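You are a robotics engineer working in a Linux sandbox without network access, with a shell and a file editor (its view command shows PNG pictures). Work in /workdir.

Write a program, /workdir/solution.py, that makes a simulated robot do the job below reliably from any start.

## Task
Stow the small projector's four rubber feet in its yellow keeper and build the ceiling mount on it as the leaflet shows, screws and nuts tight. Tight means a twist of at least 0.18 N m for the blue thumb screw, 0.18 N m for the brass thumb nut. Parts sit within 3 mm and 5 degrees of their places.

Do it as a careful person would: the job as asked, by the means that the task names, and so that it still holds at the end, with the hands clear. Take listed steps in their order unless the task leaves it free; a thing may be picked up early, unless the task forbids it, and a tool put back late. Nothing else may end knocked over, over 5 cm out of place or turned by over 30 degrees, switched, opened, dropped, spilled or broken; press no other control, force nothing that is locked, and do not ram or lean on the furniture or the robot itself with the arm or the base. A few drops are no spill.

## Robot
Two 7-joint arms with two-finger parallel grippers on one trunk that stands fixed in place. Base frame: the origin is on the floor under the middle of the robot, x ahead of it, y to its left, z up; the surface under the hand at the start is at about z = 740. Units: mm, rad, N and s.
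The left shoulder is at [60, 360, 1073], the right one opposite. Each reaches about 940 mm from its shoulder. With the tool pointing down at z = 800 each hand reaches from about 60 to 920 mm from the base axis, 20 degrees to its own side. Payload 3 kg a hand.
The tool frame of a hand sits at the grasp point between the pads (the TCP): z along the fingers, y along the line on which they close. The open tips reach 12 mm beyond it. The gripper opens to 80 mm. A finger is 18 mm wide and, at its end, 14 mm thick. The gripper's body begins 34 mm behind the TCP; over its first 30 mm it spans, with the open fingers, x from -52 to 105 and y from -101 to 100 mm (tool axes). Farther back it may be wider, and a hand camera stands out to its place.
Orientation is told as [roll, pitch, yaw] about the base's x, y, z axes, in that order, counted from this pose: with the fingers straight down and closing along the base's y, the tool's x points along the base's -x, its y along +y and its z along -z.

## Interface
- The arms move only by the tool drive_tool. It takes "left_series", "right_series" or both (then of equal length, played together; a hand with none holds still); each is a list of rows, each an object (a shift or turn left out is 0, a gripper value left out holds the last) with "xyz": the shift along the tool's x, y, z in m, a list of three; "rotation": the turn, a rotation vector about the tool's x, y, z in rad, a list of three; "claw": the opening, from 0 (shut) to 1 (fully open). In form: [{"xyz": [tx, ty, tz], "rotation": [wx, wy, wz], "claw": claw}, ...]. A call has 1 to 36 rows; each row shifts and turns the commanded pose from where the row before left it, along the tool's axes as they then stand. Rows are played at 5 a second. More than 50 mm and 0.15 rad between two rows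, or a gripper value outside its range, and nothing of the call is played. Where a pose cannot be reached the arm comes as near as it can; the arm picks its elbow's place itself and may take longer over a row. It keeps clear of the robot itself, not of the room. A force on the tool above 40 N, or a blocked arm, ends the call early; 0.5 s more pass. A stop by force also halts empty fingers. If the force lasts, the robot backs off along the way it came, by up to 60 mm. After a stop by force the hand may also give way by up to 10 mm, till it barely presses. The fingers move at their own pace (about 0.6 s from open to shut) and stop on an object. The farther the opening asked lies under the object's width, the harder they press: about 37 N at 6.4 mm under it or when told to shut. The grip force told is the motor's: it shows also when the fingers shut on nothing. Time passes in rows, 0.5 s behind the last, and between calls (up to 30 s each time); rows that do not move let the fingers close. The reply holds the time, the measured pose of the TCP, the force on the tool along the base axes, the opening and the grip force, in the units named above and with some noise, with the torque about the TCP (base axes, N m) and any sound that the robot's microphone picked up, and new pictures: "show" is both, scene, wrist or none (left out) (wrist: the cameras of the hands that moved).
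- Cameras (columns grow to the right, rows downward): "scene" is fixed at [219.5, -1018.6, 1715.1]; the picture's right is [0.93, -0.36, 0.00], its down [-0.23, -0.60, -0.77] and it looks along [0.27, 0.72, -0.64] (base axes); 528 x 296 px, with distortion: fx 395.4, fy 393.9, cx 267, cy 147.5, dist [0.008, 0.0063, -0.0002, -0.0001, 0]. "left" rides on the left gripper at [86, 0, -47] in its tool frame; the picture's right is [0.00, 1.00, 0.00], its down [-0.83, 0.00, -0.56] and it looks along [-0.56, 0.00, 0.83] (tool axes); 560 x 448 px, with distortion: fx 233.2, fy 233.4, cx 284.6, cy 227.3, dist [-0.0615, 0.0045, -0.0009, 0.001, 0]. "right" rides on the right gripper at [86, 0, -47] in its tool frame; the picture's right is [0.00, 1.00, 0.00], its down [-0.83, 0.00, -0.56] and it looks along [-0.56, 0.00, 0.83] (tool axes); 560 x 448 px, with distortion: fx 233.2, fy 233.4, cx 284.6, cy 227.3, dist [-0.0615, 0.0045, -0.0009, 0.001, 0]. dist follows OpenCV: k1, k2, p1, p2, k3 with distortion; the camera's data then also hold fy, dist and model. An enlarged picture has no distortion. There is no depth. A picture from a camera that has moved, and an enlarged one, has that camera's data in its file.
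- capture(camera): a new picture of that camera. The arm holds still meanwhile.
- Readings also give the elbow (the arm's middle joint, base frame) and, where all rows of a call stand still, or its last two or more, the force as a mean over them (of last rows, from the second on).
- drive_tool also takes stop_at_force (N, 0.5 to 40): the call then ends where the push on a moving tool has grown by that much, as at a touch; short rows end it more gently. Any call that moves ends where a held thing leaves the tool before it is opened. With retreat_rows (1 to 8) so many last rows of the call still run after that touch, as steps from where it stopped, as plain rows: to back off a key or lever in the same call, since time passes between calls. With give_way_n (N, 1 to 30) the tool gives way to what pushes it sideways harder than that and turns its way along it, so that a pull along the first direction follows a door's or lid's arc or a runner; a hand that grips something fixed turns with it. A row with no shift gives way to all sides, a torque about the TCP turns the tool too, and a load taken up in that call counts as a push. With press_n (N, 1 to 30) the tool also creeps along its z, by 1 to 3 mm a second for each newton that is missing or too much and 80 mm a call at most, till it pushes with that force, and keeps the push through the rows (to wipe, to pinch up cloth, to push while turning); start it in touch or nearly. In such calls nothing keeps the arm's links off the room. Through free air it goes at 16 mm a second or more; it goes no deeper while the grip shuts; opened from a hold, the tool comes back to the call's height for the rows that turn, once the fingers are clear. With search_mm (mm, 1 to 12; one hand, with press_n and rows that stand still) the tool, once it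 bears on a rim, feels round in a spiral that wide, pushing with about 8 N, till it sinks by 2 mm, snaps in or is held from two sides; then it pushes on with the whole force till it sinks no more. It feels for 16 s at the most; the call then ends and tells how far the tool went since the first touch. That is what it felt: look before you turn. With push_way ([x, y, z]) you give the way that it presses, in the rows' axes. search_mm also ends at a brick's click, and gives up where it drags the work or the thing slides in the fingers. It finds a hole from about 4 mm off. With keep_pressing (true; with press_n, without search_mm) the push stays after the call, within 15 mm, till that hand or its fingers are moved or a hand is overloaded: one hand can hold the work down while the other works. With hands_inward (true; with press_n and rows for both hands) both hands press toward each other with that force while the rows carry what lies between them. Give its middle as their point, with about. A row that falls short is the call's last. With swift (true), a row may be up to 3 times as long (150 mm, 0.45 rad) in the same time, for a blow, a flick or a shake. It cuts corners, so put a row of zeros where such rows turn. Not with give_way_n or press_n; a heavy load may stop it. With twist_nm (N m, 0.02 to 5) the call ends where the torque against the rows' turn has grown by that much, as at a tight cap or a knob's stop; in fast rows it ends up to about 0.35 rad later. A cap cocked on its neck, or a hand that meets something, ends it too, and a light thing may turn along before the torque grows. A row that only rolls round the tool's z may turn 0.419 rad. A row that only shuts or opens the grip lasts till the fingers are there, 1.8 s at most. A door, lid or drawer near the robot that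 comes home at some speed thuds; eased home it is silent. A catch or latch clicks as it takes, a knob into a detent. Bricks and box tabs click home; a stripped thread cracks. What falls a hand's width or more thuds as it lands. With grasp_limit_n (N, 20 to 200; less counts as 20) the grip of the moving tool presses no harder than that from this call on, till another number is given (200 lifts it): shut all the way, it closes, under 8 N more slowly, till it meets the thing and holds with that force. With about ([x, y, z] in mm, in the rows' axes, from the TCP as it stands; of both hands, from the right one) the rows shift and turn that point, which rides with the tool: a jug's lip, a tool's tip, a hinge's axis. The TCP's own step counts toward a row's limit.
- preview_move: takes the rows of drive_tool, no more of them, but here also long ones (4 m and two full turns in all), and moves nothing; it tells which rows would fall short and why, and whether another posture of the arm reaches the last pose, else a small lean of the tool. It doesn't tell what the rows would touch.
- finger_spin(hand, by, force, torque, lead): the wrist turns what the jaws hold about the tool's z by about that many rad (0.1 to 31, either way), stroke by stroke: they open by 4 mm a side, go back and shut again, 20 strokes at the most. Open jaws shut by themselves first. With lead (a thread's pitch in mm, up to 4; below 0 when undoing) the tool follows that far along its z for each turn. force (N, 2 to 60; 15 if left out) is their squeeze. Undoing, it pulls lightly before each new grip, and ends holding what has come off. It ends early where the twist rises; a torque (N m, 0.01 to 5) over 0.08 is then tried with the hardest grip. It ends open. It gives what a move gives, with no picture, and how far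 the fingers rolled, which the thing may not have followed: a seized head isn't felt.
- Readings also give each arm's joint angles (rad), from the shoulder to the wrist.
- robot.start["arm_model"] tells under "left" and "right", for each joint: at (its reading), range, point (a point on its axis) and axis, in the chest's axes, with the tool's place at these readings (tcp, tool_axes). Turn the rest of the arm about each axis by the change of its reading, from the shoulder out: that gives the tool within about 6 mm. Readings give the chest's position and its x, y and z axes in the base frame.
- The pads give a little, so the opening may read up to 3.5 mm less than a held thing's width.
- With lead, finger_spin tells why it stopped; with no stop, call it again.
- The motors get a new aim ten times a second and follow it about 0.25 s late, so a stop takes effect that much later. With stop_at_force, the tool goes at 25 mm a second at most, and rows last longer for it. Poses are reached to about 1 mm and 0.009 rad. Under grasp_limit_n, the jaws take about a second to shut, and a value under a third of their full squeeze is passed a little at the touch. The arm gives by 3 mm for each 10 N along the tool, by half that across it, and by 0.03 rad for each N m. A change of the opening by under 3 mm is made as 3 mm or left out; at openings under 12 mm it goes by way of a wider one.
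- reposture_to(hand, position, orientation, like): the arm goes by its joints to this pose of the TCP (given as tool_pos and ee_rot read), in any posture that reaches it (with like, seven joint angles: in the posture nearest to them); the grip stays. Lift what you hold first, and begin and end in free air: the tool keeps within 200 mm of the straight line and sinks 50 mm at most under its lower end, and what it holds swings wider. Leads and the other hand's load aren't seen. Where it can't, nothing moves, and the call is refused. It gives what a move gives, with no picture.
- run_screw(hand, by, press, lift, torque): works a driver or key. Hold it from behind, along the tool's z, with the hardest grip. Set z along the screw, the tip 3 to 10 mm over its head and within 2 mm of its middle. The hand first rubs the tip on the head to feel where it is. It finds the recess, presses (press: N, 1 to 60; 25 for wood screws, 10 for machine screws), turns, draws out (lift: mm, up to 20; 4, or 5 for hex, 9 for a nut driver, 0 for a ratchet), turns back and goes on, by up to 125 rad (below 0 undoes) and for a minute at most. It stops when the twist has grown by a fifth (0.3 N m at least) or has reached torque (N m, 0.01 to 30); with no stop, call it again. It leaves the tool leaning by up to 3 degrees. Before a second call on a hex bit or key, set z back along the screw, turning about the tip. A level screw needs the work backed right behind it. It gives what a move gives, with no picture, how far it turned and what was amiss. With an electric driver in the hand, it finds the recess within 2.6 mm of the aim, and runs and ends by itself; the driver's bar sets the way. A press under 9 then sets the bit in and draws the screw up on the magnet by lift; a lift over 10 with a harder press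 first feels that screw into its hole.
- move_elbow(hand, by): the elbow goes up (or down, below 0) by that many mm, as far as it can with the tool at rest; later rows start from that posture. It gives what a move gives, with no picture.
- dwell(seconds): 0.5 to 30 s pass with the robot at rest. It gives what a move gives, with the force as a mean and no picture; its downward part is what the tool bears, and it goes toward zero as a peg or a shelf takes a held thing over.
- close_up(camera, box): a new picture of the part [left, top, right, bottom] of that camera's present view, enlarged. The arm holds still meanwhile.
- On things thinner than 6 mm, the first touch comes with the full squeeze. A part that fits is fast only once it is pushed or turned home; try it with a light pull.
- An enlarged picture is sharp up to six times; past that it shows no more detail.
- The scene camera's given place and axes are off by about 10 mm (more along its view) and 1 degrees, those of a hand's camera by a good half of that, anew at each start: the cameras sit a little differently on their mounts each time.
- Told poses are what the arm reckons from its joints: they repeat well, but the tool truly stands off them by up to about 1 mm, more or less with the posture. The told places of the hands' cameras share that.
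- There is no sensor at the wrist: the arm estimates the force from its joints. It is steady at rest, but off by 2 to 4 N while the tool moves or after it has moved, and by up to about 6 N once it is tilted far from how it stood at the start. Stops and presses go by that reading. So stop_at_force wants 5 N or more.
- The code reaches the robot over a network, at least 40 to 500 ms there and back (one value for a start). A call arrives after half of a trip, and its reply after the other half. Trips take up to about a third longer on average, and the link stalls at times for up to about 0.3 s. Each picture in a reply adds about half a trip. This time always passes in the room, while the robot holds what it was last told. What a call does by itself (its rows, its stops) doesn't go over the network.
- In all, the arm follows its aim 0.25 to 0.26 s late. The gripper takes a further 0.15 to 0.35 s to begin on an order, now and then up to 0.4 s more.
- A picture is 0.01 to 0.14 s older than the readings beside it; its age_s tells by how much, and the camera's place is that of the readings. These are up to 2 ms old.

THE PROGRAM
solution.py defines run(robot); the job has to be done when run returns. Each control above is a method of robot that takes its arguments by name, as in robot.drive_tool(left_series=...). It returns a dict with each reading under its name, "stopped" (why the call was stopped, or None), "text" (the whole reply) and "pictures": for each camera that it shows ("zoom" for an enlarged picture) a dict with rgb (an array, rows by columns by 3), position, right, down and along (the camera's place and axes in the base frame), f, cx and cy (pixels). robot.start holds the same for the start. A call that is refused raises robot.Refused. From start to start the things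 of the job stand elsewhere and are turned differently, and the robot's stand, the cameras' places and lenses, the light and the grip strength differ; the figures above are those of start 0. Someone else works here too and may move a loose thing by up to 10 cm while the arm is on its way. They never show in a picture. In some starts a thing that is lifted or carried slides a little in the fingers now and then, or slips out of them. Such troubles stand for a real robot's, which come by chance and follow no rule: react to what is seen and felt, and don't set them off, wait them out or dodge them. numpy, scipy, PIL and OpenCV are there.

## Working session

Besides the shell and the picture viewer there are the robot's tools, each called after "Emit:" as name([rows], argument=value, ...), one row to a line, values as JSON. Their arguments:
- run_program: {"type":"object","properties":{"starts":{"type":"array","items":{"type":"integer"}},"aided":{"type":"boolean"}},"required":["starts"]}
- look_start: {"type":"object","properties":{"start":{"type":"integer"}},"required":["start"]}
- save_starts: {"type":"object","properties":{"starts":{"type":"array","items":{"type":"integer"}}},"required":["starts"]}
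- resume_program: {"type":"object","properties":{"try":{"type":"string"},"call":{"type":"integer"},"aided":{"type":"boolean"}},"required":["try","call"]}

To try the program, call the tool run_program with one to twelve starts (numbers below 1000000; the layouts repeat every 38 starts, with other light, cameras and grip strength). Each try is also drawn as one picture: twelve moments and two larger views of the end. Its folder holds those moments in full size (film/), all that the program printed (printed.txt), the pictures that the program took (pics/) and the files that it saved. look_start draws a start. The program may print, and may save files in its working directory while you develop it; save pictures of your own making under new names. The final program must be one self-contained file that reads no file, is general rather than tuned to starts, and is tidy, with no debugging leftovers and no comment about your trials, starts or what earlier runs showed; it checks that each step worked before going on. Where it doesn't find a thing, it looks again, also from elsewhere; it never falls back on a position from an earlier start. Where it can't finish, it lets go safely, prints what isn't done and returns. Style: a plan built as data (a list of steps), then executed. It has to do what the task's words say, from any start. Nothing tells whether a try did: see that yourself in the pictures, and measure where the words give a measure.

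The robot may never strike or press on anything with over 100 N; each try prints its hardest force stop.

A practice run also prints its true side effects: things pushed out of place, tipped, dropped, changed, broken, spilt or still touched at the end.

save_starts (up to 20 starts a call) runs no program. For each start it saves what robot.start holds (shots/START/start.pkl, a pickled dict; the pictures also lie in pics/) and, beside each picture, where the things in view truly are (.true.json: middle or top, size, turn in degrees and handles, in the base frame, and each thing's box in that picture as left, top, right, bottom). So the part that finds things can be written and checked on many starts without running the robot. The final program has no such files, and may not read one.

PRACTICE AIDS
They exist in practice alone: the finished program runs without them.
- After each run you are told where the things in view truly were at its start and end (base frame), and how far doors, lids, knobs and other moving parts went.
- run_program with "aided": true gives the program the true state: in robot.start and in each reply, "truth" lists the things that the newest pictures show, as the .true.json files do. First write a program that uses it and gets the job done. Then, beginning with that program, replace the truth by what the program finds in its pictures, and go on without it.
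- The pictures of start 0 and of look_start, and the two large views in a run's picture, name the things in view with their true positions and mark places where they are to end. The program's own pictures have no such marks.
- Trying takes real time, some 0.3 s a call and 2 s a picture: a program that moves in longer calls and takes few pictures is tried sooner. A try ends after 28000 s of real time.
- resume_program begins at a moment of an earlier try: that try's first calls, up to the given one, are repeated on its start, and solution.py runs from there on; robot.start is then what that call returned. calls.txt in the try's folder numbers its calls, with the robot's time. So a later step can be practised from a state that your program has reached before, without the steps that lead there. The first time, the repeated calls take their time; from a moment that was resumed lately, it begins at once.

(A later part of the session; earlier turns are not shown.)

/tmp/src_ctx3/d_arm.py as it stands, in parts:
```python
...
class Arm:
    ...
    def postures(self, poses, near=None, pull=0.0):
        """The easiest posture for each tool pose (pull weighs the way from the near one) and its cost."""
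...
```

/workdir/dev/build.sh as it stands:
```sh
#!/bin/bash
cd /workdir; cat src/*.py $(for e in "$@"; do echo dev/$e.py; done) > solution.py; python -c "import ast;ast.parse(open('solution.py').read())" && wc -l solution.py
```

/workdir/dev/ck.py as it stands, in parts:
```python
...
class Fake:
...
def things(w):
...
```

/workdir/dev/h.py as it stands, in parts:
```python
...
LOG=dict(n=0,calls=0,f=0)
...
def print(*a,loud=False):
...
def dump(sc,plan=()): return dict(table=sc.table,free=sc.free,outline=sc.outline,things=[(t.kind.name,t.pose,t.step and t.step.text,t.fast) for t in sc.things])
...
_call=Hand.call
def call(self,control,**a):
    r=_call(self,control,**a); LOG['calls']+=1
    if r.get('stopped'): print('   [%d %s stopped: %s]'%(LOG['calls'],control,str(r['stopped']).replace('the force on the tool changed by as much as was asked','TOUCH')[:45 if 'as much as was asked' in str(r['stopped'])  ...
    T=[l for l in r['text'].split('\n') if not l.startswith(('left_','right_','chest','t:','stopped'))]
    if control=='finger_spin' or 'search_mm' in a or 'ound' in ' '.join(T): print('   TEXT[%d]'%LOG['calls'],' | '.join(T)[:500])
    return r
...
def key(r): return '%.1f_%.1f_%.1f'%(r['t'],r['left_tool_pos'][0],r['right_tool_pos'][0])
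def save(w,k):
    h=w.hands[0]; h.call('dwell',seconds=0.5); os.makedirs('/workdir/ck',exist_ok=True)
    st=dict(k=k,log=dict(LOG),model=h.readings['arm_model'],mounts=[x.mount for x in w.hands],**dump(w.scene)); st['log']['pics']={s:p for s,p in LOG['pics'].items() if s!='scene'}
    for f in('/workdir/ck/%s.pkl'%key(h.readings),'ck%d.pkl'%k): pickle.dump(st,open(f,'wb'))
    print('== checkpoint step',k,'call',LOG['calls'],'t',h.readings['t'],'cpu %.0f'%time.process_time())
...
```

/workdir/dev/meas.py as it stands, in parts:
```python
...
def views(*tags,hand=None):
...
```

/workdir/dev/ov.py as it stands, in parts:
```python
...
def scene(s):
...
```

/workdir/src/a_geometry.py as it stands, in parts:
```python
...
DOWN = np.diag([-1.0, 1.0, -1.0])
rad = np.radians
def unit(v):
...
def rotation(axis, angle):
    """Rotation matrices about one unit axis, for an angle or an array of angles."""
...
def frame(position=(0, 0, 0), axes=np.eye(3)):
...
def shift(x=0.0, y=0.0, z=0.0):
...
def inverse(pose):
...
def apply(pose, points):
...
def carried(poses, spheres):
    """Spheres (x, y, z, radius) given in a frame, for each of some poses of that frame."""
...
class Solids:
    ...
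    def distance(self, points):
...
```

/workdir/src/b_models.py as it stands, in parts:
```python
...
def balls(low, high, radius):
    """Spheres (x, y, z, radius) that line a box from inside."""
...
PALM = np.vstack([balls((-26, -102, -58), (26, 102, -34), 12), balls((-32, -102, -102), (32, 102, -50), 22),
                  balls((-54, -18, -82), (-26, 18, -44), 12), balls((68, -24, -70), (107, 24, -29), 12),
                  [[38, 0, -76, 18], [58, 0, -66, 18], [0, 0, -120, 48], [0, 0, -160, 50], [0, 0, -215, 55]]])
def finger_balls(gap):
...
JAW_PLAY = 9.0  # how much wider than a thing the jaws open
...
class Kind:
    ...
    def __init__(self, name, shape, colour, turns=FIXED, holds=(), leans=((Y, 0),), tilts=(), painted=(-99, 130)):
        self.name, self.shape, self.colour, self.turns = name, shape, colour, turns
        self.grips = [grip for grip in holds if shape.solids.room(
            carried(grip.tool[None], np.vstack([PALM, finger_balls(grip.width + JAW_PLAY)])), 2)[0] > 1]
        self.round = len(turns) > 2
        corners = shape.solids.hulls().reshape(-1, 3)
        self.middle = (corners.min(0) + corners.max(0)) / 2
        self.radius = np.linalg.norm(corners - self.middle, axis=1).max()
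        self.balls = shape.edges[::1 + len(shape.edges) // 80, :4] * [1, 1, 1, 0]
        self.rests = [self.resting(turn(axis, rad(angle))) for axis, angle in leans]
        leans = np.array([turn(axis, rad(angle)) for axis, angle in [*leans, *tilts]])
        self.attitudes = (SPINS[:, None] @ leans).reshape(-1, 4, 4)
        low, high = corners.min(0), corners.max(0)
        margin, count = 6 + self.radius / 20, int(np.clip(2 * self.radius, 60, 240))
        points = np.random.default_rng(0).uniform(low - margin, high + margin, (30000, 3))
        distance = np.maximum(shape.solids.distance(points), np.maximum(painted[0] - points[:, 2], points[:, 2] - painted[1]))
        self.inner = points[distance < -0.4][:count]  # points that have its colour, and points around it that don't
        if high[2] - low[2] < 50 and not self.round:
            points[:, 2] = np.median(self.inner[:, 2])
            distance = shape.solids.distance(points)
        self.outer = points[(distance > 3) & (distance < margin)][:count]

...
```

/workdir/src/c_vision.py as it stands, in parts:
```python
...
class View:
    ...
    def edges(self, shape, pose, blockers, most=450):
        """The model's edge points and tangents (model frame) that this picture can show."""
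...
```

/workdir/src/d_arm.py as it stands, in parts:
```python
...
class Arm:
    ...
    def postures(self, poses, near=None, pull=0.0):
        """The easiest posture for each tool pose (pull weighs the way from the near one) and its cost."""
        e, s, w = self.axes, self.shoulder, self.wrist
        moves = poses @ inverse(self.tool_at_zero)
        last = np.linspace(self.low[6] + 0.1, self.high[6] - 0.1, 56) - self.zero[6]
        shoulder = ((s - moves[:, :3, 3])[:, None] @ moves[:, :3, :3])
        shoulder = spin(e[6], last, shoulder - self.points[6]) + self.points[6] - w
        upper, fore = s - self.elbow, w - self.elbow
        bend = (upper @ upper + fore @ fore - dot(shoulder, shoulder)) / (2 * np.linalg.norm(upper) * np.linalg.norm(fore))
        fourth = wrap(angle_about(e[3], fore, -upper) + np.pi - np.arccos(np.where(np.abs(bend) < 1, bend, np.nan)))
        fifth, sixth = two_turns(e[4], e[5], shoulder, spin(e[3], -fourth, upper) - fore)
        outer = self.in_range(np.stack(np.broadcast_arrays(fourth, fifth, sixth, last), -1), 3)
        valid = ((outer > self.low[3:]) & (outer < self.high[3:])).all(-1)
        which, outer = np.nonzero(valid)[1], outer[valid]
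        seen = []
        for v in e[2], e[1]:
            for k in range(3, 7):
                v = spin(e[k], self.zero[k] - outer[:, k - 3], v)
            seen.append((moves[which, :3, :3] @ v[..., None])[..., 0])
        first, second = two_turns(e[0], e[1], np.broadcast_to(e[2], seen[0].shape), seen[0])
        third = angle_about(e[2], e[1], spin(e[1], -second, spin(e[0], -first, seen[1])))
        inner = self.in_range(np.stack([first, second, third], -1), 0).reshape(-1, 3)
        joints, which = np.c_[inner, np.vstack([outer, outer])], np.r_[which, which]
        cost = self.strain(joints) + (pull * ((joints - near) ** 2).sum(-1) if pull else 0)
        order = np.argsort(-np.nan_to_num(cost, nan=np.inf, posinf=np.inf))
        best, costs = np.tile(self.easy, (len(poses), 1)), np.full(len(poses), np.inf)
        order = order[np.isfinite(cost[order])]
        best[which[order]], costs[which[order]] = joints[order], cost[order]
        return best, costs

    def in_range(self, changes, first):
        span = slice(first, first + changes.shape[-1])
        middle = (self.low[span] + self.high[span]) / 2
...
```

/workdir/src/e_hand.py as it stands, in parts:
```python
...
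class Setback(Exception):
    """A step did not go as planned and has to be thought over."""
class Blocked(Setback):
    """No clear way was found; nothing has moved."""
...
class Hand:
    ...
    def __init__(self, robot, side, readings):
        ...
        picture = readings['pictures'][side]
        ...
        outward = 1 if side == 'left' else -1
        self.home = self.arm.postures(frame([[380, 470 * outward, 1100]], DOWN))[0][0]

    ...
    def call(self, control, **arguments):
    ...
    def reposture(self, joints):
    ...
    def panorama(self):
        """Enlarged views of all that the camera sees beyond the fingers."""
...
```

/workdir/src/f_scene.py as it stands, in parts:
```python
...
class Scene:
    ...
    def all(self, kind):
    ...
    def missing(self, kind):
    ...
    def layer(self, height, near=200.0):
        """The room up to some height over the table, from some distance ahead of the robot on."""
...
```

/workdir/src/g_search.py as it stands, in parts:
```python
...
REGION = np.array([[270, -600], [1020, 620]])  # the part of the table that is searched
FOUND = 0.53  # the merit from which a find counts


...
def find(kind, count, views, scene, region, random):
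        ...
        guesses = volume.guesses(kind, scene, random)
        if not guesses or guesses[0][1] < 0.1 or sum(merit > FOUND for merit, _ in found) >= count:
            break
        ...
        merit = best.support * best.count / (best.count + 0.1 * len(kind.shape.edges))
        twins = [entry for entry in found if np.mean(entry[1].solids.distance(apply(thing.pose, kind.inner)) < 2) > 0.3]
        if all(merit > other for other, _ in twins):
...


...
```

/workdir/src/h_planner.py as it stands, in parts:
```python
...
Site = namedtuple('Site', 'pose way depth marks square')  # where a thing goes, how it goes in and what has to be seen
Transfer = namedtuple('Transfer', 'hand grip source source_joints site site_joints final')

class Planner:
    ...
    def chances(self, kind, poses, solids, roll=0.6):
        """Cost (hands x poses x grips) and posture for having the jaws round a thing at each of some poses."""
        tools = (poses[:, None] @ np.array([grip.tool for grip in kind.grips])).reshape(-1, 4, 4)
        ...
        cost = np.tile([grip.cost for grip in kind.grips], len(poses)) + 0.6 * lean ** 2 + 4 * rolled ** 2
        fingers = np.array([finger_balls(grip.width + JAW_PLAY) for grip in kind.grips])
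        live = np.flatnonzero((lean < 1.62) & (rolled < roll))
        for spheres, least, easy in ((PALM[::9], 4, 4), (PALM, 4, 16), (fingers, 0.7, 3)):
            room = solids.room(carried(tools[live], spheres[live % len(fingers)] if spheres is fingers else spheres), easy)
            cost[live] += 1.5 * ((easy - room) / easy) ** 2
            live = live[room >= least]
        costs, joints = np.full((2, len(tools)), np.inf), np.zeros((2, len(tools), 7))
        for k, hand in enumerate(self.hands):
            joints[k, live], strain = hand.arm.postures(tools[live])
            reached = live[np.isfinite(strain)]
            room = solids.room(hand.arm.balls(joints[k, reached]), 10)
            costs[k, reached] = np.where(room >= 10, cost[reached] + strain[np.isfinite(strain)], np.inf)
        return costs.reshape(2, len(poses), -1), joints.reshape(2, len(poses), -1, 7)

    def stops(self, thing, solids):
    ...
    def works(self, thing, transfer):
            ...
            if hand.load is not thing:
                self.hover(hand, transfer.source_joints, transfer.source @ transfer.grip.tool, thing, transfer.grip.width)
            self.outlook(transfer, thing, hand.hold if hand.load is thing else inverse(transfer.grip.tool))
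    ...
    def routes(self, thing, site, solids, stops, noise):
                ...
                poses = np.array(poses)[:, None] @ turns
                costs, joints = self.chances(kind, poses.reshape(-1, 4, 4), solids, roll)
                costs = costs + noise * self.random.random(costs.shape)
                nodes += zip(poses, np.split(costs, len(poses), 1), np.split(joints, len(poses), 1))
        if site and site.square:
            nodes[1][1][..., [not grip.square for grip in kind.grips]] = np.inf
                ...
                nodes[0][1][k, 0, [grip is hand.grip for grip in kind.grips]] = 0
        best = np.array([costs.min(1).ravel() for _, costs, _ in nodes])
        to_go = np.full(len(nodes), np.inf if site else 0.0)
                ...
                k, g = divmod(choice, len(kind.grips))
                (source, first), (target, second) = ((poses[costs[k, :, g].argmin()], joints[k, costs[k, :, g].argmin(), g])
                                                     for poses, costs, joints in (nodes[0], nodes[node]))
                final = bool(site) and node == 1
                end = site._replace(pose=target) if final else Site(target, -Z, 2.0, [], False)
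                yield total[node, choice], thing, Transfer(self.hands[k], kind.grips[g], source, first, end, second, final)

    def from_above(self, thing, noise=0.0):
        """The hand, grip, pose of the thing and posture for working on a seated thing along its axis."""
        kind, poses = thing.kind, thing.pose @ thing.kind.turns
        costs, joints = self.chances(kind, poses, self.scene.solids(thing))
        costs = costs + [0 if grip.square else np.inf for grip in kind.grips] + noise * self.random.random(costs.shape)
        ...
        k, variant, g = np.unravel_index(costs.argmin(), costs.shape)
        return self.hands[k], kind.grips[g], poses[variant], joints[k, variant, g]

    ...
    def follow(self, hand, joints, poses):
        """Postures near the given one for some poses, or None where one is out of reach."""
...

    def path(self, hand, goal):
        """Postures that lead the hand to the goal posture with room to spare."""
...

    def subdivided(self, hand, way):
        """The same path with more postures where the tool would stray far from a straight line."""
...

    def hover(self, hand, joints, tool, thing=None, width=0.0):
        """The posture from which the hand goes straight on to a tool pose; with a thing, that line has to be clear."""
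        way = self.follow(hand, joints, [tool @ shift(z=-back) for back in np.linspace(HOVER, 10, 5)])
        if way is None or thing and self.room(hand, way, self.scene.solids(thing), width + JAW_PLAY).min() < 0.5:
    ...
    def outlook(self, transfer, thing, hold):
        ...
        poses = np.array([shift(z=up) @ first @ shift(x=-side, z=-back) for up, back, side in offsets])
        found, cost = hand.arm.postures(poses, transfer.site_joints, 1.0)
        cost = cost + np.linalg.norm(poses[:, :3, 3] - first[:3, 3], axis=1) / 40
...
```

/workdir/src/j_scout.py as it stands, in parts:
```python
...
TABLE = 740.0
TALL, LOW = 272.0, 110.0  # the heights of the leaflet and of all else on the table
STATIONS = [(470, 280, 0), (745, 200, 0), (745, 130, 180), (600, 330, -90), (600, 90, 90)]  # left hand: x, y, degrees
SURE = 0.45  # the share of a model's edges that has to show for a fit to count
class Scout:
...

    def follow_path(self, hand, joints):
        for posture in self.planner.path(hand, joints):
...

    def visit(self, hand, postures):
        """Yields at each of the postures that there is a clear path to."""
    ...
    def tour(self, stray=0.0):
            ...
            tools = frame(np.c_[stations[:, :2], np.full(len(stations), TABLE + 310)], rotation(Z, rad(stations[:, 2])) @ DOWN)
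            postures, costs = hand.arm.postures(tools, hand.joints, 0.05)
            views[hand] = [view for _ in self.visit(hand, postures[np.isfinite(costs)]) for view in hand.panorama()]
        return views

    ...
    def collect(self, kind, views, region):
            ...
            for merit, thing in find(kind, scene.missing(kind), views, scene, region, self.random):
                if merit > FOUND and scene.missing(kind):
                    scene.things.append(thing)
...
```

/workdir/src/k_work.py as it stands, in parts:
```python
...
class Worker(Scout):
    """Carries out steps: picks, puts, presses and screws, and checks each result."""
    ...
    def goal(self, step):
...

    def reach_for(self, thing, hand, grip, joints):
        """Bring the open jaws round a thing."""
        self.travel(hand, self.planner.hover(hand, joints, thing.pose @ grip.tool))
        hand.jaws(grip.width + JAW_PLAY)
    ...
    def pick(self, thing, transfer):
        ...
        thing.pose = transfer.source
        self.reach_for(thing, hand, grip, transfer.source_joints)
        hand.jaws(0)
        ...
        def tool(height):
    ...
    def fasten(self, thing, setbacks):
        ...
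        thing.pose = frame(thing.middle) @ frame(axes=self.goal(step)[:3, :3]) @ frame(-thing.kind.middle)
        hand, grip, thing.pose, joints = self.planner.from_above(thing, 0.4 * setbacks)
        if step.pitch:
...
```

```bash
cd /workdir; python - <<'E'
p='src/d_arm.py'; s=open(p).read()
s=s.replace("self.high[6] - 0.1, 56) - self.zero[6]","self.high[6] - 0.1, np.clip(10000 // (len(poses) + 1), 56, 560)) - self.zero[6]")
open(p,'w').write(s)

p='src/h_planner.py'; s=open(p).read()
s=s.replace("'hand grip source source_joints site site_joints final'","'hand grip source site final'")
s=s.replace('''"""Cost (hands x poses x grips) and posture for having''','''"""The cost (hands x poses x grips) of having''')
s=s.replace("""        fingers = np.array([finger_balls(grip.width + JAW_PLAY) for grip in kind.grips])
        live = np.flatnonzero((lean < 1.62) & (rolled < roll))
        for spheres, least, easy in ((PALM[::9], 4, 4), (PALM, 4, 16), (fingers, 0.7, 3)):
            room = solids.room(carried(tools[live], spheres[live % len(fingers)] if spheres is fingers else spheres), easy)
""","""        opened, shut = (np.array([finger_balls(grip.width + play) for grip in kind.grips]) for play in (JAW_PLAY, 0))
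        live = np.flatnonzero((lean < 1.62) & (rolled < roll))
        for spheres, least, easy in ((PALM[::9], 4, 4), (PALM, 4, 16), (opened, 0.7, 3), (shut, 0.7, 2)):
            room = solids.room(carried(tools[live], spheres if spheres.ndim == 2 else spheres[live % len(spheres)]), easy)
""")
s=s.replace("""        costs, joints = np.full((2, len(tools)), np.inf), np.zeros((2, len(tools), 7))
        for k, hand in enumerate(self.hands):
            joints[k, live], strain = hand.arm.postures(tools[live])
            reached = live[np.isfinite(strain)]
            room = solids.room(hand.arm.balls(joints[k, reached]), 10)
            costs[k, reached] = np.where(room >= 10, cost[reached] + strain[np.isfinite(strain)], np.inf)
        return costs.reshape(2, len(poses), -1), joints.reshape(2, len(poses), -1, 7)
""","""        costs = np.full((2, len(tools)), np.inf)
        for k, hand in enumerate(self.hands):
            joints, strain = hand.arm.postures(tools[live])
            reached = np.isfinite(strain)
            room = solids.room(hand.arm.balls(joints[reached]), 10)
            costs[k, live[reached]] = np.where(room >= 10, cost[live[reached]] + strain[reached], np.inf)
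        return costs.reshape(2, len(poses), -1)
""")
s=s.replace("self.hover(hand, transfer.source_joints, transfer.source @","self.hover(hand, transfer.source @")
s=s.replace("""                costs, joints = self.chances(kind, poses.reshape(-1, 4, 4), solids, roll)
                costs = costs + noise * self.random.random(costs.shape)
                nodes += zip(poses, np.split(costs, len(poses), 1), np.split(joints, len(poses), 1))
""","""                costs = self.chances(kind, poses.reshape(-1, 4, 4), solids, roll)
                nodes += zip(poses, np.split(costs + noise * self.random.random(costs.shape), len(poses), 1))
""")
s=s.replace("for _, costs, _ in nodes]","for _, costs in nodes]")
s=s.replace("""                (source, first), (target, second) = ((poses[costs[k, :, g].argmin()], joints[k, costs[k, :, g].argmin(), g])
                                                     for poses, costs, joints in (nodes[0], nodes[node]))
""","""                source, target = (poses[costs[k, :, g].argmin()] for poses, costs in (nodes[0], nodes[node]))
""")
s=s.replace("source, first, end, second, final)","source, end, final)")
s=s.replace("The hand, grip, pose of the thing and posture for working","The hand, the grip and the thing's pose for working")
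s=s.replace("costs, joints = self.chances(kind, poses, self.scene.solids(thing))","costs = self.chances(kind, poses, self.scene.solids(thing))")
s=s.replace("poses[variant], joints[k, variant, g]","poses[variant]")
s=s.replace("def hover(self, hand, joints, tool, thing=None, width=0.0):","def hover(self, hand, tool, thing=None, width=0.0):")
s=s.replace("way = self.follow(hand, joints, [tool @ shift(z=-back)","way = self.follow(hand, hand.arm.posture(tool), [tool @ shift(z=-back)")
s=s.replace("hand.arm.postures(poses, transfer.site_joints, 1.0)","hand.arm.postures(poses, hand.arm.posture(site.pose @ inverse(hold)), 1.0)")
a=s.index("    def path("); b=s.index("    def subdivided")
s=s[:a]+'''    def paths(self, hand, goal):
        """Lists of postures, the simplest first, that lead the hand to the goal posture with room to spare."""
        solids = self.scene.solids(hand.load) + self.scene.unknown
        load = hand.load and (hand.load.kind, hand.hold)
        start = hand.joints
        ends = self.room(hand, np.array([start, goal]), solids, hand.gap, load)

        def raised(joints, height):
            pose = hand.arm.tool(joints)
            rise = self.scene.table + height - pose[2, 3]
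            if rise < 25:
                return []
            inward = unit((hand.arm.shoulder - pose[:3, 3]) * [1, 1, 0])
            found, cost = hand.arm.postures(frame(rise * Z + inward * [[0], [0.3 * rise], [rise]]) @ pose, joints, 1.0)
            return list(found[np.isfinite(cost)][:1])

        def ways():
            yield []
            for height in (170, 250, 340):
                up, down = raised(start, height), raised(goal, height)
                yield from (down, up, up + down)
            middle = np.r_[hand.home[:6], (start[6] + goal[6]) / 2]
            for between_them in (raised((start + goal) / 2, 400), [middle], [np.r_[middle[:6], start[6]], middle]):
                yield up + between_them + down

        narrow = []
        for way in ways():
            way = self.subdivided(hand, [start] + way + [goal])
            joints = np.vstack([np.linspace(a, b, 2 + int(np.abs(b - a).max() / 0.04)) for a, b in zip(way, way[1:])])
            places = hand.arm.tool(joints)[:, :3, 3]
            wanted = np.minimum(25, np.minimum(ends[0] - 1 + 0.25 * np.linalg.norm(places - places[0], axis=1),
                                               ends[1] - 1 + 0.25 * np.linalg.norm(places - places[-1], axis=1)))
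            room = self.room(hand, joints, solids, hand.gap, load)
            if (room >= wanted).all():
                yield way[1:]
            elif (room >= np.minimum(wanted, 5)).all():
                narrow.append(way[1:])
        yield from narrow

'''+s[b:]
open(p,'w').write(s)

p='src/d_arm.py'; s=open(p).read()
s=s.replace('''    def in_range(''','''    def posture(self, pose):
        return self.postures(pose[None])[0][0]

    def in_range(''')
open(p,'w').write(s)
p='src/e_hand.py'; s=open(p).read()
s=s.replace("self.arm.postures(frame([[380, 470 * outward, 1100]], DOWN))[0][0]","self.arm.posture(frame([380, 470 * outward, 1100], DOWN))"); open(p,'w').write(s)

p='src/j_scout.py'; s=open(p).read()
a=s.index("    def follow_path"); b=s.index("    def visit")
s=s[:a]+'''    def follow_path(self, hand, joints, tries=4):
        for way in self.planner.paths(hand, joints):
            start = hand.joints
            try:
                for posture in way:
                    stopped = hand.reposture(posture)
                    if stopped:
                        raise Setback(f'the {hand.side} arm was stopped: {stopped}')
                return
            except Blocked:
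                if np.abs(hand.joints - start).max() > 0.02:
                    if tries:
                        return self.follow_path(hand, joints, tries - 1)
                    break
        raise Blocked(f'the {hand.side} arm finds no clear path')

'''+s[b:]
s=s.replace("hand.arm.postures(tools, hand.joints, 0.05)","hand.arm.postures(tools)")
s=s.replace("if merit > FOUND and scene.missing(kind):","if merit > kind.proof and scene.missing(kind):")
s=s.replace("STATIONS = [(470, 280, 0), (745, 200, 0), (745, 130, 180), (600, 330, -90), (600, 90, 90)]  # left hand: x, y, degrees",
"STATIONS = [(470, 280, 0), (745, 200, 0), (745, 130, 180), (600, 330, -90), (600, 90, 90)]  # x, y outward, degrees")
s=s.replace("""            views[hand] = [view for _ in self.visit(hand, postures[np.isfinite(costs)]) for view in hand.panorama()]
""","""            postures = sorted(postures[np.isfinite(costs)], key=lambda joints: joints[6])
            views[hand] = [view for _ in self.visit(hand, postures) for view in hand.panorama()]
""")
open(p,'w').write(s)

p='src/g_search.py'; s=open(p).read()
s=s.replace("FOUND = 0.53  # the merit from which a find counts\n","")
s=s.replace("merit > FOUND","merit > kind.proof")
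s=s.replace("""        twins = [""","""        if kind.grips:
            gap = scene.solids().distance(apply(thing.pose, kind.shape.edges[:, :3])).min()
            merit *= 0.7 if gap < -4 or gap > 4 and kind.round else 1
        twins = [""")
open(p,'w').write(s)
p='src/b_models.py'; s=open(p).read()
s=s.replace("        self.round = len(turns) > 2\n","        self.round = len(turns) > 2\n        self.proof = 0.62 if holds else 0.5  # the merit from which a find counts\n"); open(p,'w').write(s)

p='src/k_work.py'; s=open(p).read()
s=s.replace("def reach_for(self, thing, hand, grip, joints):","def reach_for(self, thing, hand, grip):").replace("self.planner.hover(hand, joints, ","self.planner.hover(hand, ")
s=s.replace("self.reach_for(thing, hand, grip, transfer.source_joints)","self.reach_for(thing, hand, grip)").replace("hand, grip, thing.pose, joints = ","hand, grip, thing.pose = ")
s=s.replace("thing, hand, grip, joints)","thing, hand, grip)")
open(p,'w').write(s)

p='dev/h.py'; s=open(p).read()
s=s.replace("""    r=_call(self,control,**a); LOG['calls']+=1
""","""    try: r=_call(self,control,**a); LOG['calls']+=1
    except Setback as e:
        print('   REFUSED after %d'%LOG['calls'],e,self.side,self.joints,'->',np.array(a.get('like',0)),self.pose[:3,3],np.array(a.get('position',0))); raise
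""")
s=s.replace("""def save(w,k):
    h=w.hands[0]; h.call('dwell',seconds=0.5); os.makedirs('/workdir/ck',exist_ok=True)
    st=dict(k=k,log=dict(LOG),model=h.readings['arm_model'],mounts=[x.mount for x in w.hands],**dump(w.scene)); st['log']['pics']={s:p for s,p in LOG['pics'].items() if s!='scene'}
""","""def snapshot(w): return dict(readings={k:v for k,v in w.hands[0].readings.items() if k!='pictures'},mounts=[x.mount for x in w.hands],**dump(w.scene),
    loads=[h.load and h.load in w.scene.things and (w.scene.things.index(h.load),[g is h.grip for g in h.load.kind.grips].index(True),h.hold) for h in w.hands])
_dropped=Worker.dropped
def dropped(self):
    LOG['s']=LOG.get('s',0)+1; pickle.dump(snapshot(self),open('sb%d.pkl'%LOG['s'],'wb')); print('   (sb%d call %d)'%(LOG['s'],LOG['calls'])); return _dropped(self)
Worker.dropped=dropped
def save(w,k):
    h=w.hands[0]; h.call('dwell',seconds=0.5); os.makedirs('/workdir/ck',exist_ok=True)
    st=dict(k=k,log=dict(LOG),model=h.readings['arm_model'],**snapshot(w)); st['log']['pics']={s:p for s,p in LOG['pics'].items() if s!='scene'}
""")
open(p,'w').write(s)
E
cat > /tmp/a.py <<'E'
exec(open('/workdir/dev/ck.py').read())
w=Worker(Fake(0)); w.scene.unknown=w.scene.layer(TALL)
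for hand,outward in zip(w.hands,(1,-1)):
    stations=np.array(STATIONS)*[1,outward,outward]
    tools = frame(np.c_[stations[:, :2], np.full(len(stations), TABLE + 310)], rotation(Z, rad(stations[:, 2])) @ DOWN)
    q,c=hand.arm.postures(tools); print(c)
    for j in sorted(q,key=lambda j:j[6])+[hand.home]:
        t=time.time(); p=next(w.planner.paths(hand,j),[]); print(len(p),j,'%.2f'%(time.time()-t)); hand.readings[hand.side+'_joint angles']=j
E
python /tmp/a.py;  echo "LASTSTEP=15" > dev/upto.py; bash dev/build.sh h upto
```

```text
[0.09 0.06 0.22 0.49 0.87]
1 [ 0.18  0.59  0.21  1.28 -0.12  1.28 -2.76] 0.00
1 [-1.32  0.    1.38  2.12 -0.    1.02 -1.51] 0.00
2 [ 0.06 -0.37  0.13  2.52  0.06  0.99  0.15] 0.02
1 [ 0.21  0.51  0.03  1.41 -0.01  1.23  0.24] 0.00
4 [ 1.6   0.55 -1.32  1.86  0.57  1.2   1.66] 0.02
3 [-0.25 -0.69 -0.07  2.63 -0.05  1.2  -0.29] 0.03
[0.09 0.06 0.22 0.48 0.87]
1 [ 0.18  0.59  0.21  1.28 -0.12  1.28 -2.76] 0.00
1 [-1.3   0.    1.36  2.12 -0.01  1.02 -1.51] 0.00
2 [ 0.06 -0.37  0.13  2.52  0.05  0.99  0.15] 0.02
1 [ 0.21  0.51  0.03  1.41 -0.02  1.23  0.24] 0.00
4 [ 1.6   0.54 -1.32  1.86  0.57  1.2   1.66] 0.02
3 [-0.25 -0.69 -0.07  2.63 -0.05  1.2  -0.29] 0.03
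1986 solution.py
```

```bash
cd /workdir; sed -i 's/(600, 330, -90), (600, 90, 90)\]/(640, 330, -90), (610, 110, 70)]/' src/j_scout.py; python /tmp/a.py | head -7; bash dev/build.sh h upto
```

```text
[0.09 0.06 0.22 0.03 0.32]
1 [ 0.18  0.59  0.21  1.28 -0.12  1.28 -2.76] 0.00
1 [-0.02  0.12  0.08  1.98 -0.01  1.05 -1.51] 0.00
1 [ 0.06 -0.37  0.13  2.52  0.06  0.99  0.15] 0.00
1 [ 0.21  0.51  0.03  1.41 -0.01  1.23  0.24] 0.00
1 [ 0.48  0.19 -0.05  1.88  0.01  1.07  1.64] 0.00
1 [-0.25 -0.69 -0.07  2.63 -0.05  1.2  -0.29] 0.00
1986 solution.py
```

Emit:
run_program(starts=[0,1])

```text
start 0: the program ran to its end; ended at 827 s after 537 calls; force stops 1, the hardest at 40 N; side effects: none; picture: runs/017_start0/film.png
truly, at the start (base frame, mm): small projector middle [672.0, 15.0, 787.0], turned -179.0 degrees; rubber foot middle [772.0, 78.0, 838.0], turned -179.0 degrees; rubber foot middle [773.0, -66.0, 838.0], turned -179.0 degrees; rubber foot middle [572.0, 75.0, 838.0], turned -179.0 degrees; rubber foot middle [573.0, -69.0, 838.0], turned -179.0 degrees; white spacer middle [596.0, -440.0, 749.0], turned -167.0 degrees; white spacer middle [614.0, -403.0, 749.0], turned -74.0 degrees; white spacer middle [580.0, -154.0, 749.0], turned 43.0 degrees; white spacer middle [472.0, 47.0, 749.0], turned 77.0 degrees; mount arm middle [633.0, 389.0, 752.0], turned 80.0 degrees; mount arm middle [621.0, 211.0, 758.0], turned -83.0 degrees; mount disc middle [770.0, -322.0, 764.0], turned 5.0 degrees; drop post middle [795.0, 316.0, 784.0], turned -68.0 degrees; red locking pin middle [551.0, -337.0, 764.0], turned -90.0 degrees; blue thumb screw middle [478.0, -122.0, 753.0], turned -24.0 degrees; blue thumb screw middle [457.0,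 -68.0, 753.0], turned 94.0 degrees
truly, at the end (base frame, mm): small projector middle [672.0, 14.0, 787.0], turned -179.0 degrees; rubber foot middle [653.0, 87.0, 831.0], turned -168.0 degrees; rubber foot middle [617.0, 86.0, 831.0], turned 166.0 degrees; rubber foot middle [725.0, 86.0, 830.0], turned -149.0 degrees; rubber foot middle [689.0, 86.0, 831.0], turned -134.0 degrees; white spacer middle [572.0, -69.0, 838.0], turned -134.0 degrees; white spacer middle [572.0, 75.0, 838.0], turned -46.0 degrees; white spacer middle [773.0, -68.0, 838.0], turned 15.0 degrees; white spacer middle [771.0, 77.0, 838.0], turned 67.0 degrees; mount arm middle [750.0, 4.0, 846.0], turned 1.0 degrees; mount arm middle [594.0, 3.0, 848.0], turned 179.0 degrees; mount disc middle [770.0, -322.0, 764.0], turned 5.0 degrees; drop post middle [795.0, 316.0, 784.0], turned -68.0 degrees; red locking pin middle [551.0, -337.0, 764.0], turned -90.0 degrees; blue thumb screw middle [472.0, -119.0, 753.0], turned 66.0 degrees; blue thumb screw middle [457.0, -68.0, 753.0], turned 94.0 degrees
ABORT at 11 Setback('it went wrong too often')

start 1: the program ran to its end; ended at 1037 s after 642 calls; force stops 0; side effects: none; picture: runs/017_start1/film.png
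truly, at the start (base frame, mm): small projector middle [627.0, 5.0, 787.0], turned -90.0 degrees; rubber foot middle [565.0, 104.0, 838.0], turned -90.0 degrees; rubber foot middle [709.0, 105.0, 838.0], turned -90.0 degrees; rubber foot middle [566.0, -96.0, 838.0], turned -90.0 degrees; rubber foot middle [710.0, -95.0, 838.0], turned -90.0 degrees; white spacer middle [770.0, -119.0, 749.0], turned -173.0 degrees; white spacer middle [558.0, -157.0, 749.0], turned 108.0 degrees; white spacer middle [476.0, -206.0, 749.0], turned -3.0 degrees; white spacer middle [561.0, -405.0, 749.0], turned -168.0 degrees; mount arm middle [661.0, 327.0, 762.0], turned 103.0 degrees; mount arm middle [624.0, 222.0, 764.0], turned -74.0 degrees; mount disc middle [904.0, -364.0, 764.0], turned 151.0 degrees; drop post middle [861.0, 305.0, 784.0], turned 146.0 degrees; red locking pin middle [601.0, -337.0, 764.0], turned -90.0 degrees; blue thumb screw middle [735.0, -426.0, 753.0], turned -21.0 degrees; blue thumb screw middle [510.0, -367.0, 753.0], turned 147.0 degrees
truly, at the end (base frame, mm): small projector middle [626.0, 4.0, 787.0], turned -90.0 degrees; rubber foot middle [554.0, 22.0, 831.0], turned -60.0 degrees; rubber foot middle [554.0, 57.0, 831.0], turned -75.0 degrees; rubber foot middle [554.0, -50.0, 831.0], turned -120.0 degrees; rubber foot middle [555.0, -14.0, 831.0], turned -104.0 degrees; white spacer middle [707.0, 105.0, 838.0], turned -159.0 degrees; white spacer middle [565.0, -96.0, 838.0], turned 24.0 degrees; white spacer middle [709.0, -95.0, 838.0], turned -105.0 degrees; mount arm middle [635.0, 83.0, 846.0], turned 90.0 degrees; mount arm middle [636.0, -74.0, 846.0], turned -89.0 degrees; mount disc middle [904.0, -364.0, 764.0],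 turned 151.0 degrees; drop post middle [861.0, 305.0, 784.0], turned 146.0 degrees; red locking pin middle [601.0, -337.0, 764.0], turned -90.0 degrees; blue thumb screw middle [564.0, 104.0, 846.0], turned 110.0 degrees; blue thumb screw middle [709.0, -96.0, 846.0], turned -97.0 degrees; blue thumb screw middle [565.0, -96.0, 846.0], turned -80.0 degrees
ABORT at 13 Setback('it went wrong too often')
```

```bash
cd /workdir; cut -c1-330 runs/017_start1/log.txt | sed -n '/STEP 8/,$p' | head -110
```

```text
STEP 8 lay arm 1 on its spacers
 transfer left [624.38 221.75 763.07] -> [637.54 -52.49 847.8 ] True lean [0.21 0.  ]
  fit#49 mount arm ok sup [0.8, 0.8] n 450 d [ 0.16 -0.04  0.62] rot 0.4
   gap 5.0
  fit#50 mount arm ok sup [0.87] n 332 d [-0.18  0.15  0.37] rot 0.5
  fit#51 spacer ok sup [0.8] n 151 d [1.02 0.78 0.12] rot 0.0
  fit#52 spacer ok sup [0.83] n 148 d [0.96 0.62 0.  ] rot 0.0
  fit#53 mount arm ok sup [0.84] n 331 d [ 0.05 -0.2  -0.11] rot 0.1
   lowered: off [-0.16 -0.06  0.55] F [-0.4 -0.6  2.5]
  fit#54 mount arm ok sup [0.79, 0.79] n 450 d [ 0.06 -0.   -0.28] rot 0.3
   seat: out 0.33 aside 0.09 angle 0.3
== checkpoint step 9 call 478 t 564.2 cpu 75
STEP 9 lay arm 2 on its spacers
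 transfer left [661.13 326.6  761.26] -> [636.84  60.02 848.1 ] True lean [11.94  0.  ]
  fit#55 mount arm ok sup [0.85] n 447 d [ 0.22 -0.02  0.58] rot 0.1
   gap 5.0
  fit#56 mount arm ok sup [0.86] n 403 d [-0.16  0.09  0.45] rot 0.4
  fit#57 spacer ok sup [0.25, 0.91] n 142 d [0.36 2.4  0.04] rot 0.0
  fit#58 spacer ok sup [0.84] n 157 d [-0.63  0.4   0.04] rot 0.0
  fit#59 mount arm ok sup [0.81] n 404 d [ 0.02 -0.05 -0.07] rot 0.3
   lowered: off [ 0.17  0.33 -0.18] F [-0.5  1.   3.8]
  fit#60 mount arm ok sup [0.83] n 447 d [-0.26  0.28  0.2 ] rot 0.9
   seat: out 0.14 aside 0.62 angle 0.5
== checkpoint step 10 call 497 t 584.6 cpu 76
STEP 10 screw in thumb screw 1
 transfer right [ 509.69 -368.04  752.46] -> [710.49 -95.22 847.89] True lean [30.07 60.  ]
  fit#61 thumb screw ok sup [0.66, 0.65] n 218 d [-0.33  0.8   0.64] rot 1.2
   gap 24.4
  fit#62 thumb screw ok sup [0.49, 0.49] n 234 d [ 0.27 -0.19 -0.87] rot 1.5
  fit#63 spacer ok sup [0.51, 0.51] n 69 d [ 0.01 -0.59 -0.92] rot 0.0
  fit#64 thumb screw ok sup [0.65, 0.65] n 232 d [ 0.21 -0.36 -0.1 ] rot 1.1
   lowered: off [ 0.51 -0.51  1.21] F [0.5 0.5 2. ]
  fit#65 thumb screw ok sup [0.66, 0.69] n 196 d [-0.21 -0.21 -1.07] rot 0.6
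   seat: out 3.34 aside 0.78 angle 0.4
  fit#66 thumb screw ok sup [0.57, 0.63] n 118 d [-1.05  1.13  0.4 ] rot 0.5
   TEXT[523] fingers rolled: 18.5 | strokes: 7
   spin dz -2.90 [-1.6 -1.5 -1.7] 38.3
   [524 finger_spin stopped: the twist at the wrist rose to the torque asked for]
   TEXT[524] fingers rolled: 6.789 | strokes: 5
   spin dz -3.10 [-3.  -1.4 -0.6] 38.3
  fit#67 thumb screw ok sup [0.72, 0.72] n 106 d [-0.55 -0.39  0.17] rot 0.2
   seat: out 0.17 aside 1.30 angle 0.6
== checkpoint step 11 call 528 t 735.1 cpu 77
STEP 11 screw in thumb screw 2
 transfer right [ 668.72 -276.12  760.62] -> [567.17 -96.36 847.83] True lean [15.34 75.  ]
  fit#68 thumb screw ok sup [0.61, 0.61] n 280 d [-0.28  0.43 -0.11] rot 0.7
   gap 24.2
  fit#69 thumb screw ok sup [0.63, 0.63] n 238 d [-0.16  0.17  0.57] rot 0.4
   REFUSED after 537 reposture_to was refused: it found no way there; nothing moved right [ 0.1   0.43 -0.04  1.91  0.36  0.87  0.98] -> [-0.27  0.52  0.45  2.05  1.17  1.28 -2.48] [ 674.6 -288.5  908.9] [567.59 -98.53 931.05]
   REFUSED after 537 reposture_to was refused: it found no way there; nothing moved right [ 0.1   0.43 -0.04  1.91  0.36  0.87  0.98] -> [-0.27  0.52  0.45  2.05  1.17  1.28 -2.48] [ 674.6 -288.5  908.9] [567.59 -98.53 931.05]
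   REFUSED after 537 reposture_to was refused: it found no way there; nothing moved right [ 0.1   0.43 -0.04  1.91  0.36  0.87  0.98] -> [-0.27  0.52  0.45  2.05  1.17  1.28 -2.48] [ 674.6 -288.5  908.9] [567.59 -98.53 931.05]
   REFUSED after 537 reposture_to was refused: it found no way there; nothing moved right [ 0.1   0.43 -0.04  1.91  0.36  0.87  0.98] -> [-0.27  0.52  0.45  2.05  1.17  1.28 -2.48] [ 674.6 -288.5  908.9] [567.59 -98.53 931.05]
   REFUSED after 537 reposture_to was refused: it found no way there; nothing moved right [ 0.1   0.43 -0.04  1.91  0.36  0.87  0.98] -> [-0.27  0.52  0.45  2.05  1.17  1.28 -2.48] [ 674.6 -288.5  908.9] [567.59 -98.53 931.05]
   REFUSED after 537 reposture_to was refused: it found no way there; nothing moved right [ 0.1   0.43 -0.04  1.91  0.36  0.87  0.98] -> [-0.31  0.4   0.49  2.07  1.18  1.33 -2.39] [ 674.6 -288.5  908.9] [567.57 -98.51 989.23]
   REFUSED after 538 reposture_to was refused: it found no way there; nothing moved right [ 0.1   0.31 -0.06  1.86  0.32  1.03  1.03] -> [-0.27  0.52  0.45  2.05  1.17  1.28 -2.48] [ 674.9 -289.1  990.1] [567.59 -98.53 931.05]
   REFUSED after 538 reposture_to was refused: it found no way there; nothing moved right [ 0.1   0.31 -0.06  1.86  0.32  1.03  1.03] -> [-0.27  0.52  0.45  2.05  1.17  1.28 -2.48] [ 674.9 -289.1  990.1] [567.59 -98.53 931.05]
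   REFUSED after 538 reposture_to was refused: it found no way there; nothing moved right [ 0.1   0.31 -0.06  1.86  0.32  1.03  1.03] -> [-0.27  0.52  0.45  2.05  1.17  1.28 -2.48] [ 674.9 -289.1  990.1] [567.59 -98.53 931.05]
   REFUSED after 538 reposture_to was refused: it found no way there; nothing moved right [ 0.1   0.31 -0.06  1.86  0.32  1.03  1.03] -> [-0.27  0.52  0.45  2.05  1.17  1.28 -2.48] [ 674.9 -289.1  990.1] [567.59 -98.53 931.05]
   REFUSED after 538 reposture_to was refused: it found no way there; nothing moved right [ 0.1   0.31 -0.06  1.86  0.32  1.03  1.03] -> [-0.27  0.52  0.45  2.05  1.17  1.28 -2.48] [ 674.9 -289.1  990.1] [567.59 -98.53 931.05]
   REFUSED after 538 reposture_to was refused: it found no way there; nothing moved right [ 0.1   0.31 -0.06  1.86  0.32  1.03  1.03] -> [-0.31  0.4   0.49  2.07  1.18  1.33 -2.39] [ 674.9 -289.1  990.1] [567.57 -98.51 989.23]
   REFUSED after 538 reposture_to was refused: it found no way there; nothing moved right [ 0.1   0.31 -0.06  1.86  0.32  1.03  1.03] -> [-0.27  0.52  0.45  2.05  1.17  1.28 -2.48] [ 674.9 -289.1  990.1] [567.59 -98.53 931.05]
   REFUSED after 538 reposture_to was refused: it found no way there; nothing moved right [ 0.1   0.31 -0.06  1.86  0.32  1.03  1.03] -> [-0.31  0.4   0.49  2.07  1.18  1.33 -2.39] [ 674.9 -289.1  990.1] [567.57 -98.51 989.23]
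   REFUSED after 538 reposture_to was refused: it found no way there; nothing moved right [ 0.1   0.31 -0.06  1.86  0.32  1.03  1.03] -> [-0.3   0.23  0.46  2.05  1.22  1.44 -2.25] [ 674.9 -289.1  990.1] [ 567.57  -98.51 1079.22]
   REFUSED after 539 reposture_to was refused: it found no way there; nothing moved right [ 0.1   0.23 -0.06  1.75  0.29  1.22  1.09] -> [-0.27  0.52  0.45  2.05  1.17  1.28 -2.48] [ 675.4 -289.1 1079.1] [567.59 -98.53 931.05]
   REFUSED after 539 reposture_to was refused: it found no way there; nothing moved right [ 0.1   0.23 -0.06  1.75  0.29  1.22  1.09] -> [-0.27  0.52  0.45  2.05  1.17  1.28 -2.48] [ 675.4 -289.1 1079.1] [567.59 -98.53 931.05]
   REFUSED after 539 reposture_to was refused: it found no way there; nothing moved right [ 0.1   0.23 -0.06  1.75  0.29  1.22  1.09] -> [-0.27  0.52  0.45  2.05  1.17  1.28 -2.48] [ 675.4 -289.1 1079.1] [567.59 -98.53 931.05]
   REFUSED after 539 reposture_to was refused: it found no way there; nothing moved right [ 0.1   0.23 -0.06  1.75  0.29  1.22  1.09] -> [-0.27  0.52  0.45  2.05  1.17  1.28 -2.48] [ 675.4 -289.1 1079.1] [567.59 -98.53 931.05]
   REFUSED after 539 reposture_to was refused: it found no way there; nothing moved right [ 0.1   0.23 -0.06  1.75  0.29  1.22  1.09] -> [-0.27  0.52  0.45  2.05  1.17  1.28 -2.48] [ 675.4 -289.1 1079.1] [567.59 -98.53 931.05]
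   REFUSED after 539 reposture_to was refused: it found no way there; nothing moved right [ 0.1   0.23 -0.06  1.75  0.29  1.22  1.09] -> [-0.31  0.4   0.49  2.07  1.18  1.33 -2.39] [ 675.4 -289.1 1079.1] [567.57 -98.51 989.23]
   REFUSED after 539 reposture_to was refused: it found no way there; nothing moved right [ 0.1   0.23 -0.06  1.75  0.29  1.22  1.09] -> [-0.27  0.52  0.45  2.05  1.17  1.28 -2.48] [ 675.4 -289.1 1079.1] [567.59 -98.53 931.05]
   REFUSED after 539 reposture_to was refused: it found no way there; nothing moved right [ 0.1   0.23 -0.06  1.75  0.29  1.22  1.09] -> [-0.31  0.4   0.49  2.07  1.18  1.33 -2.39] [ 675.4 -289.1 1079.1] [567.57 -98.51 989.23]
  fit#70 spacer ok sup [0.12, 0.59] n 46 d [-1.93 -0.56 -0.7 ] rot 0.0
  fit#71 thumb screw ok sup [0.71, 0.71] n 238 d [ 0.01 -0.06 -0.03] rot 0.5
   lowered: off [ 0.01 -0.26  0.23] F [-2.3  0.2  2.1]
  fit#72 thumb screw ok sup [0.78, 0.78] n 158 d [-0.23 -0.1  -0.24] rot 0.5
   seat: out 3.19 aside 0.43 angle 0.3
  fit#73 thumb screw ok sup [0.67, 0.66] n 118 d [0.06 0.26 0.42] rot 1.5
   TEXT[556] fingers rolled: 18.85 | strokes: 7
   spin dz -1.00 [-2.  -4.  -0.6] 38.8
   [557 finger_spin stopped: the twist at the wrist rose to the torque asked for]
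   TEXT[557] fingers rolled: 6.475 | strokes: 5
   spin dz -1.20 [-1.5 -3.5 -0.8] 39.4
  fit#74 thumb screw ok sup [0.62, 0.62] n 107 d [-0.09  0.38  0.02] rot 1.4
   seat: out 0.02 aside 0.38 angle 0.8
== checkpoint step 12 call 561 t 891.1 cpu 78
STEP 12 screw in thumb screw 3
 transfer right [ 735.04 -426.58  752.22] -> [564.57 105.57 848.11] True lean [15.69 75.  ]
  fit#75 thumb screw ok sup [0.66, 0.66] n 164 d [-0.13  0.33 -0.07] rot 0.5
   gap 24.2
  fit#76 thumb screw ok sup [0.65, 0.65] n 101 d [-0.53  0.16  0.74] rot 0.3
  fit#77 spacer ok sup [0.4, 0.81] n 63 d [-0.3  -1.28  0.2 ] rot 0.0
  fit#78 thumb screw ok sup [0.64, 0.64] n 102 d [-0.16  0.23  0.48] rot 1.1
   lowered: off [-0.   -0.45  0.34] F [-2.2 -3.1  4.9]
  fit#79 thumb screw ok sup [0.65, 0.65] n 134 d [-0.22  0.3  -0.32] rot 1.2
   seat: out 3.22 aside 0.27 angle 1.2
  fit#80 thumb screw ok sup [0.72, 0.72] n 116 d [ 0.47 -1.47 -0.03] rot 0.5
   TEXT[588] fingers rolled: 18.675 | strokes: 7
   spin dz -3.20 [-3.6 -3.4 -2.1] 38.3
   [589 finger_spin stopped: the twist at the wrist rose to the torque asked for]
   TEXT[589] fingers rolled: 6.789 | strokes: 5
   spin dz -3.60 [-1.5 -1.7 -1. ] 38.3
  fit#81 thumb screw ok sup [0.64, 0.64] n 116 d [-0.46 -0.28  0.08] rot 1.2
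   seat: out 0.08 aside 1.91 angle 0.8
== checkpoint step 13 call 593 t 1036.8 cpu 79
STEP 13 screw in thumb screw 4
screw in thumb screw 4: no way is found to move the thumb screw
   (sb1 call 593)
screw in thumb screw 4: no way is found to move the thumb screw
   (sb2 call 593)
screw in thumb screw 4: no way is found to move the thumb screw
```

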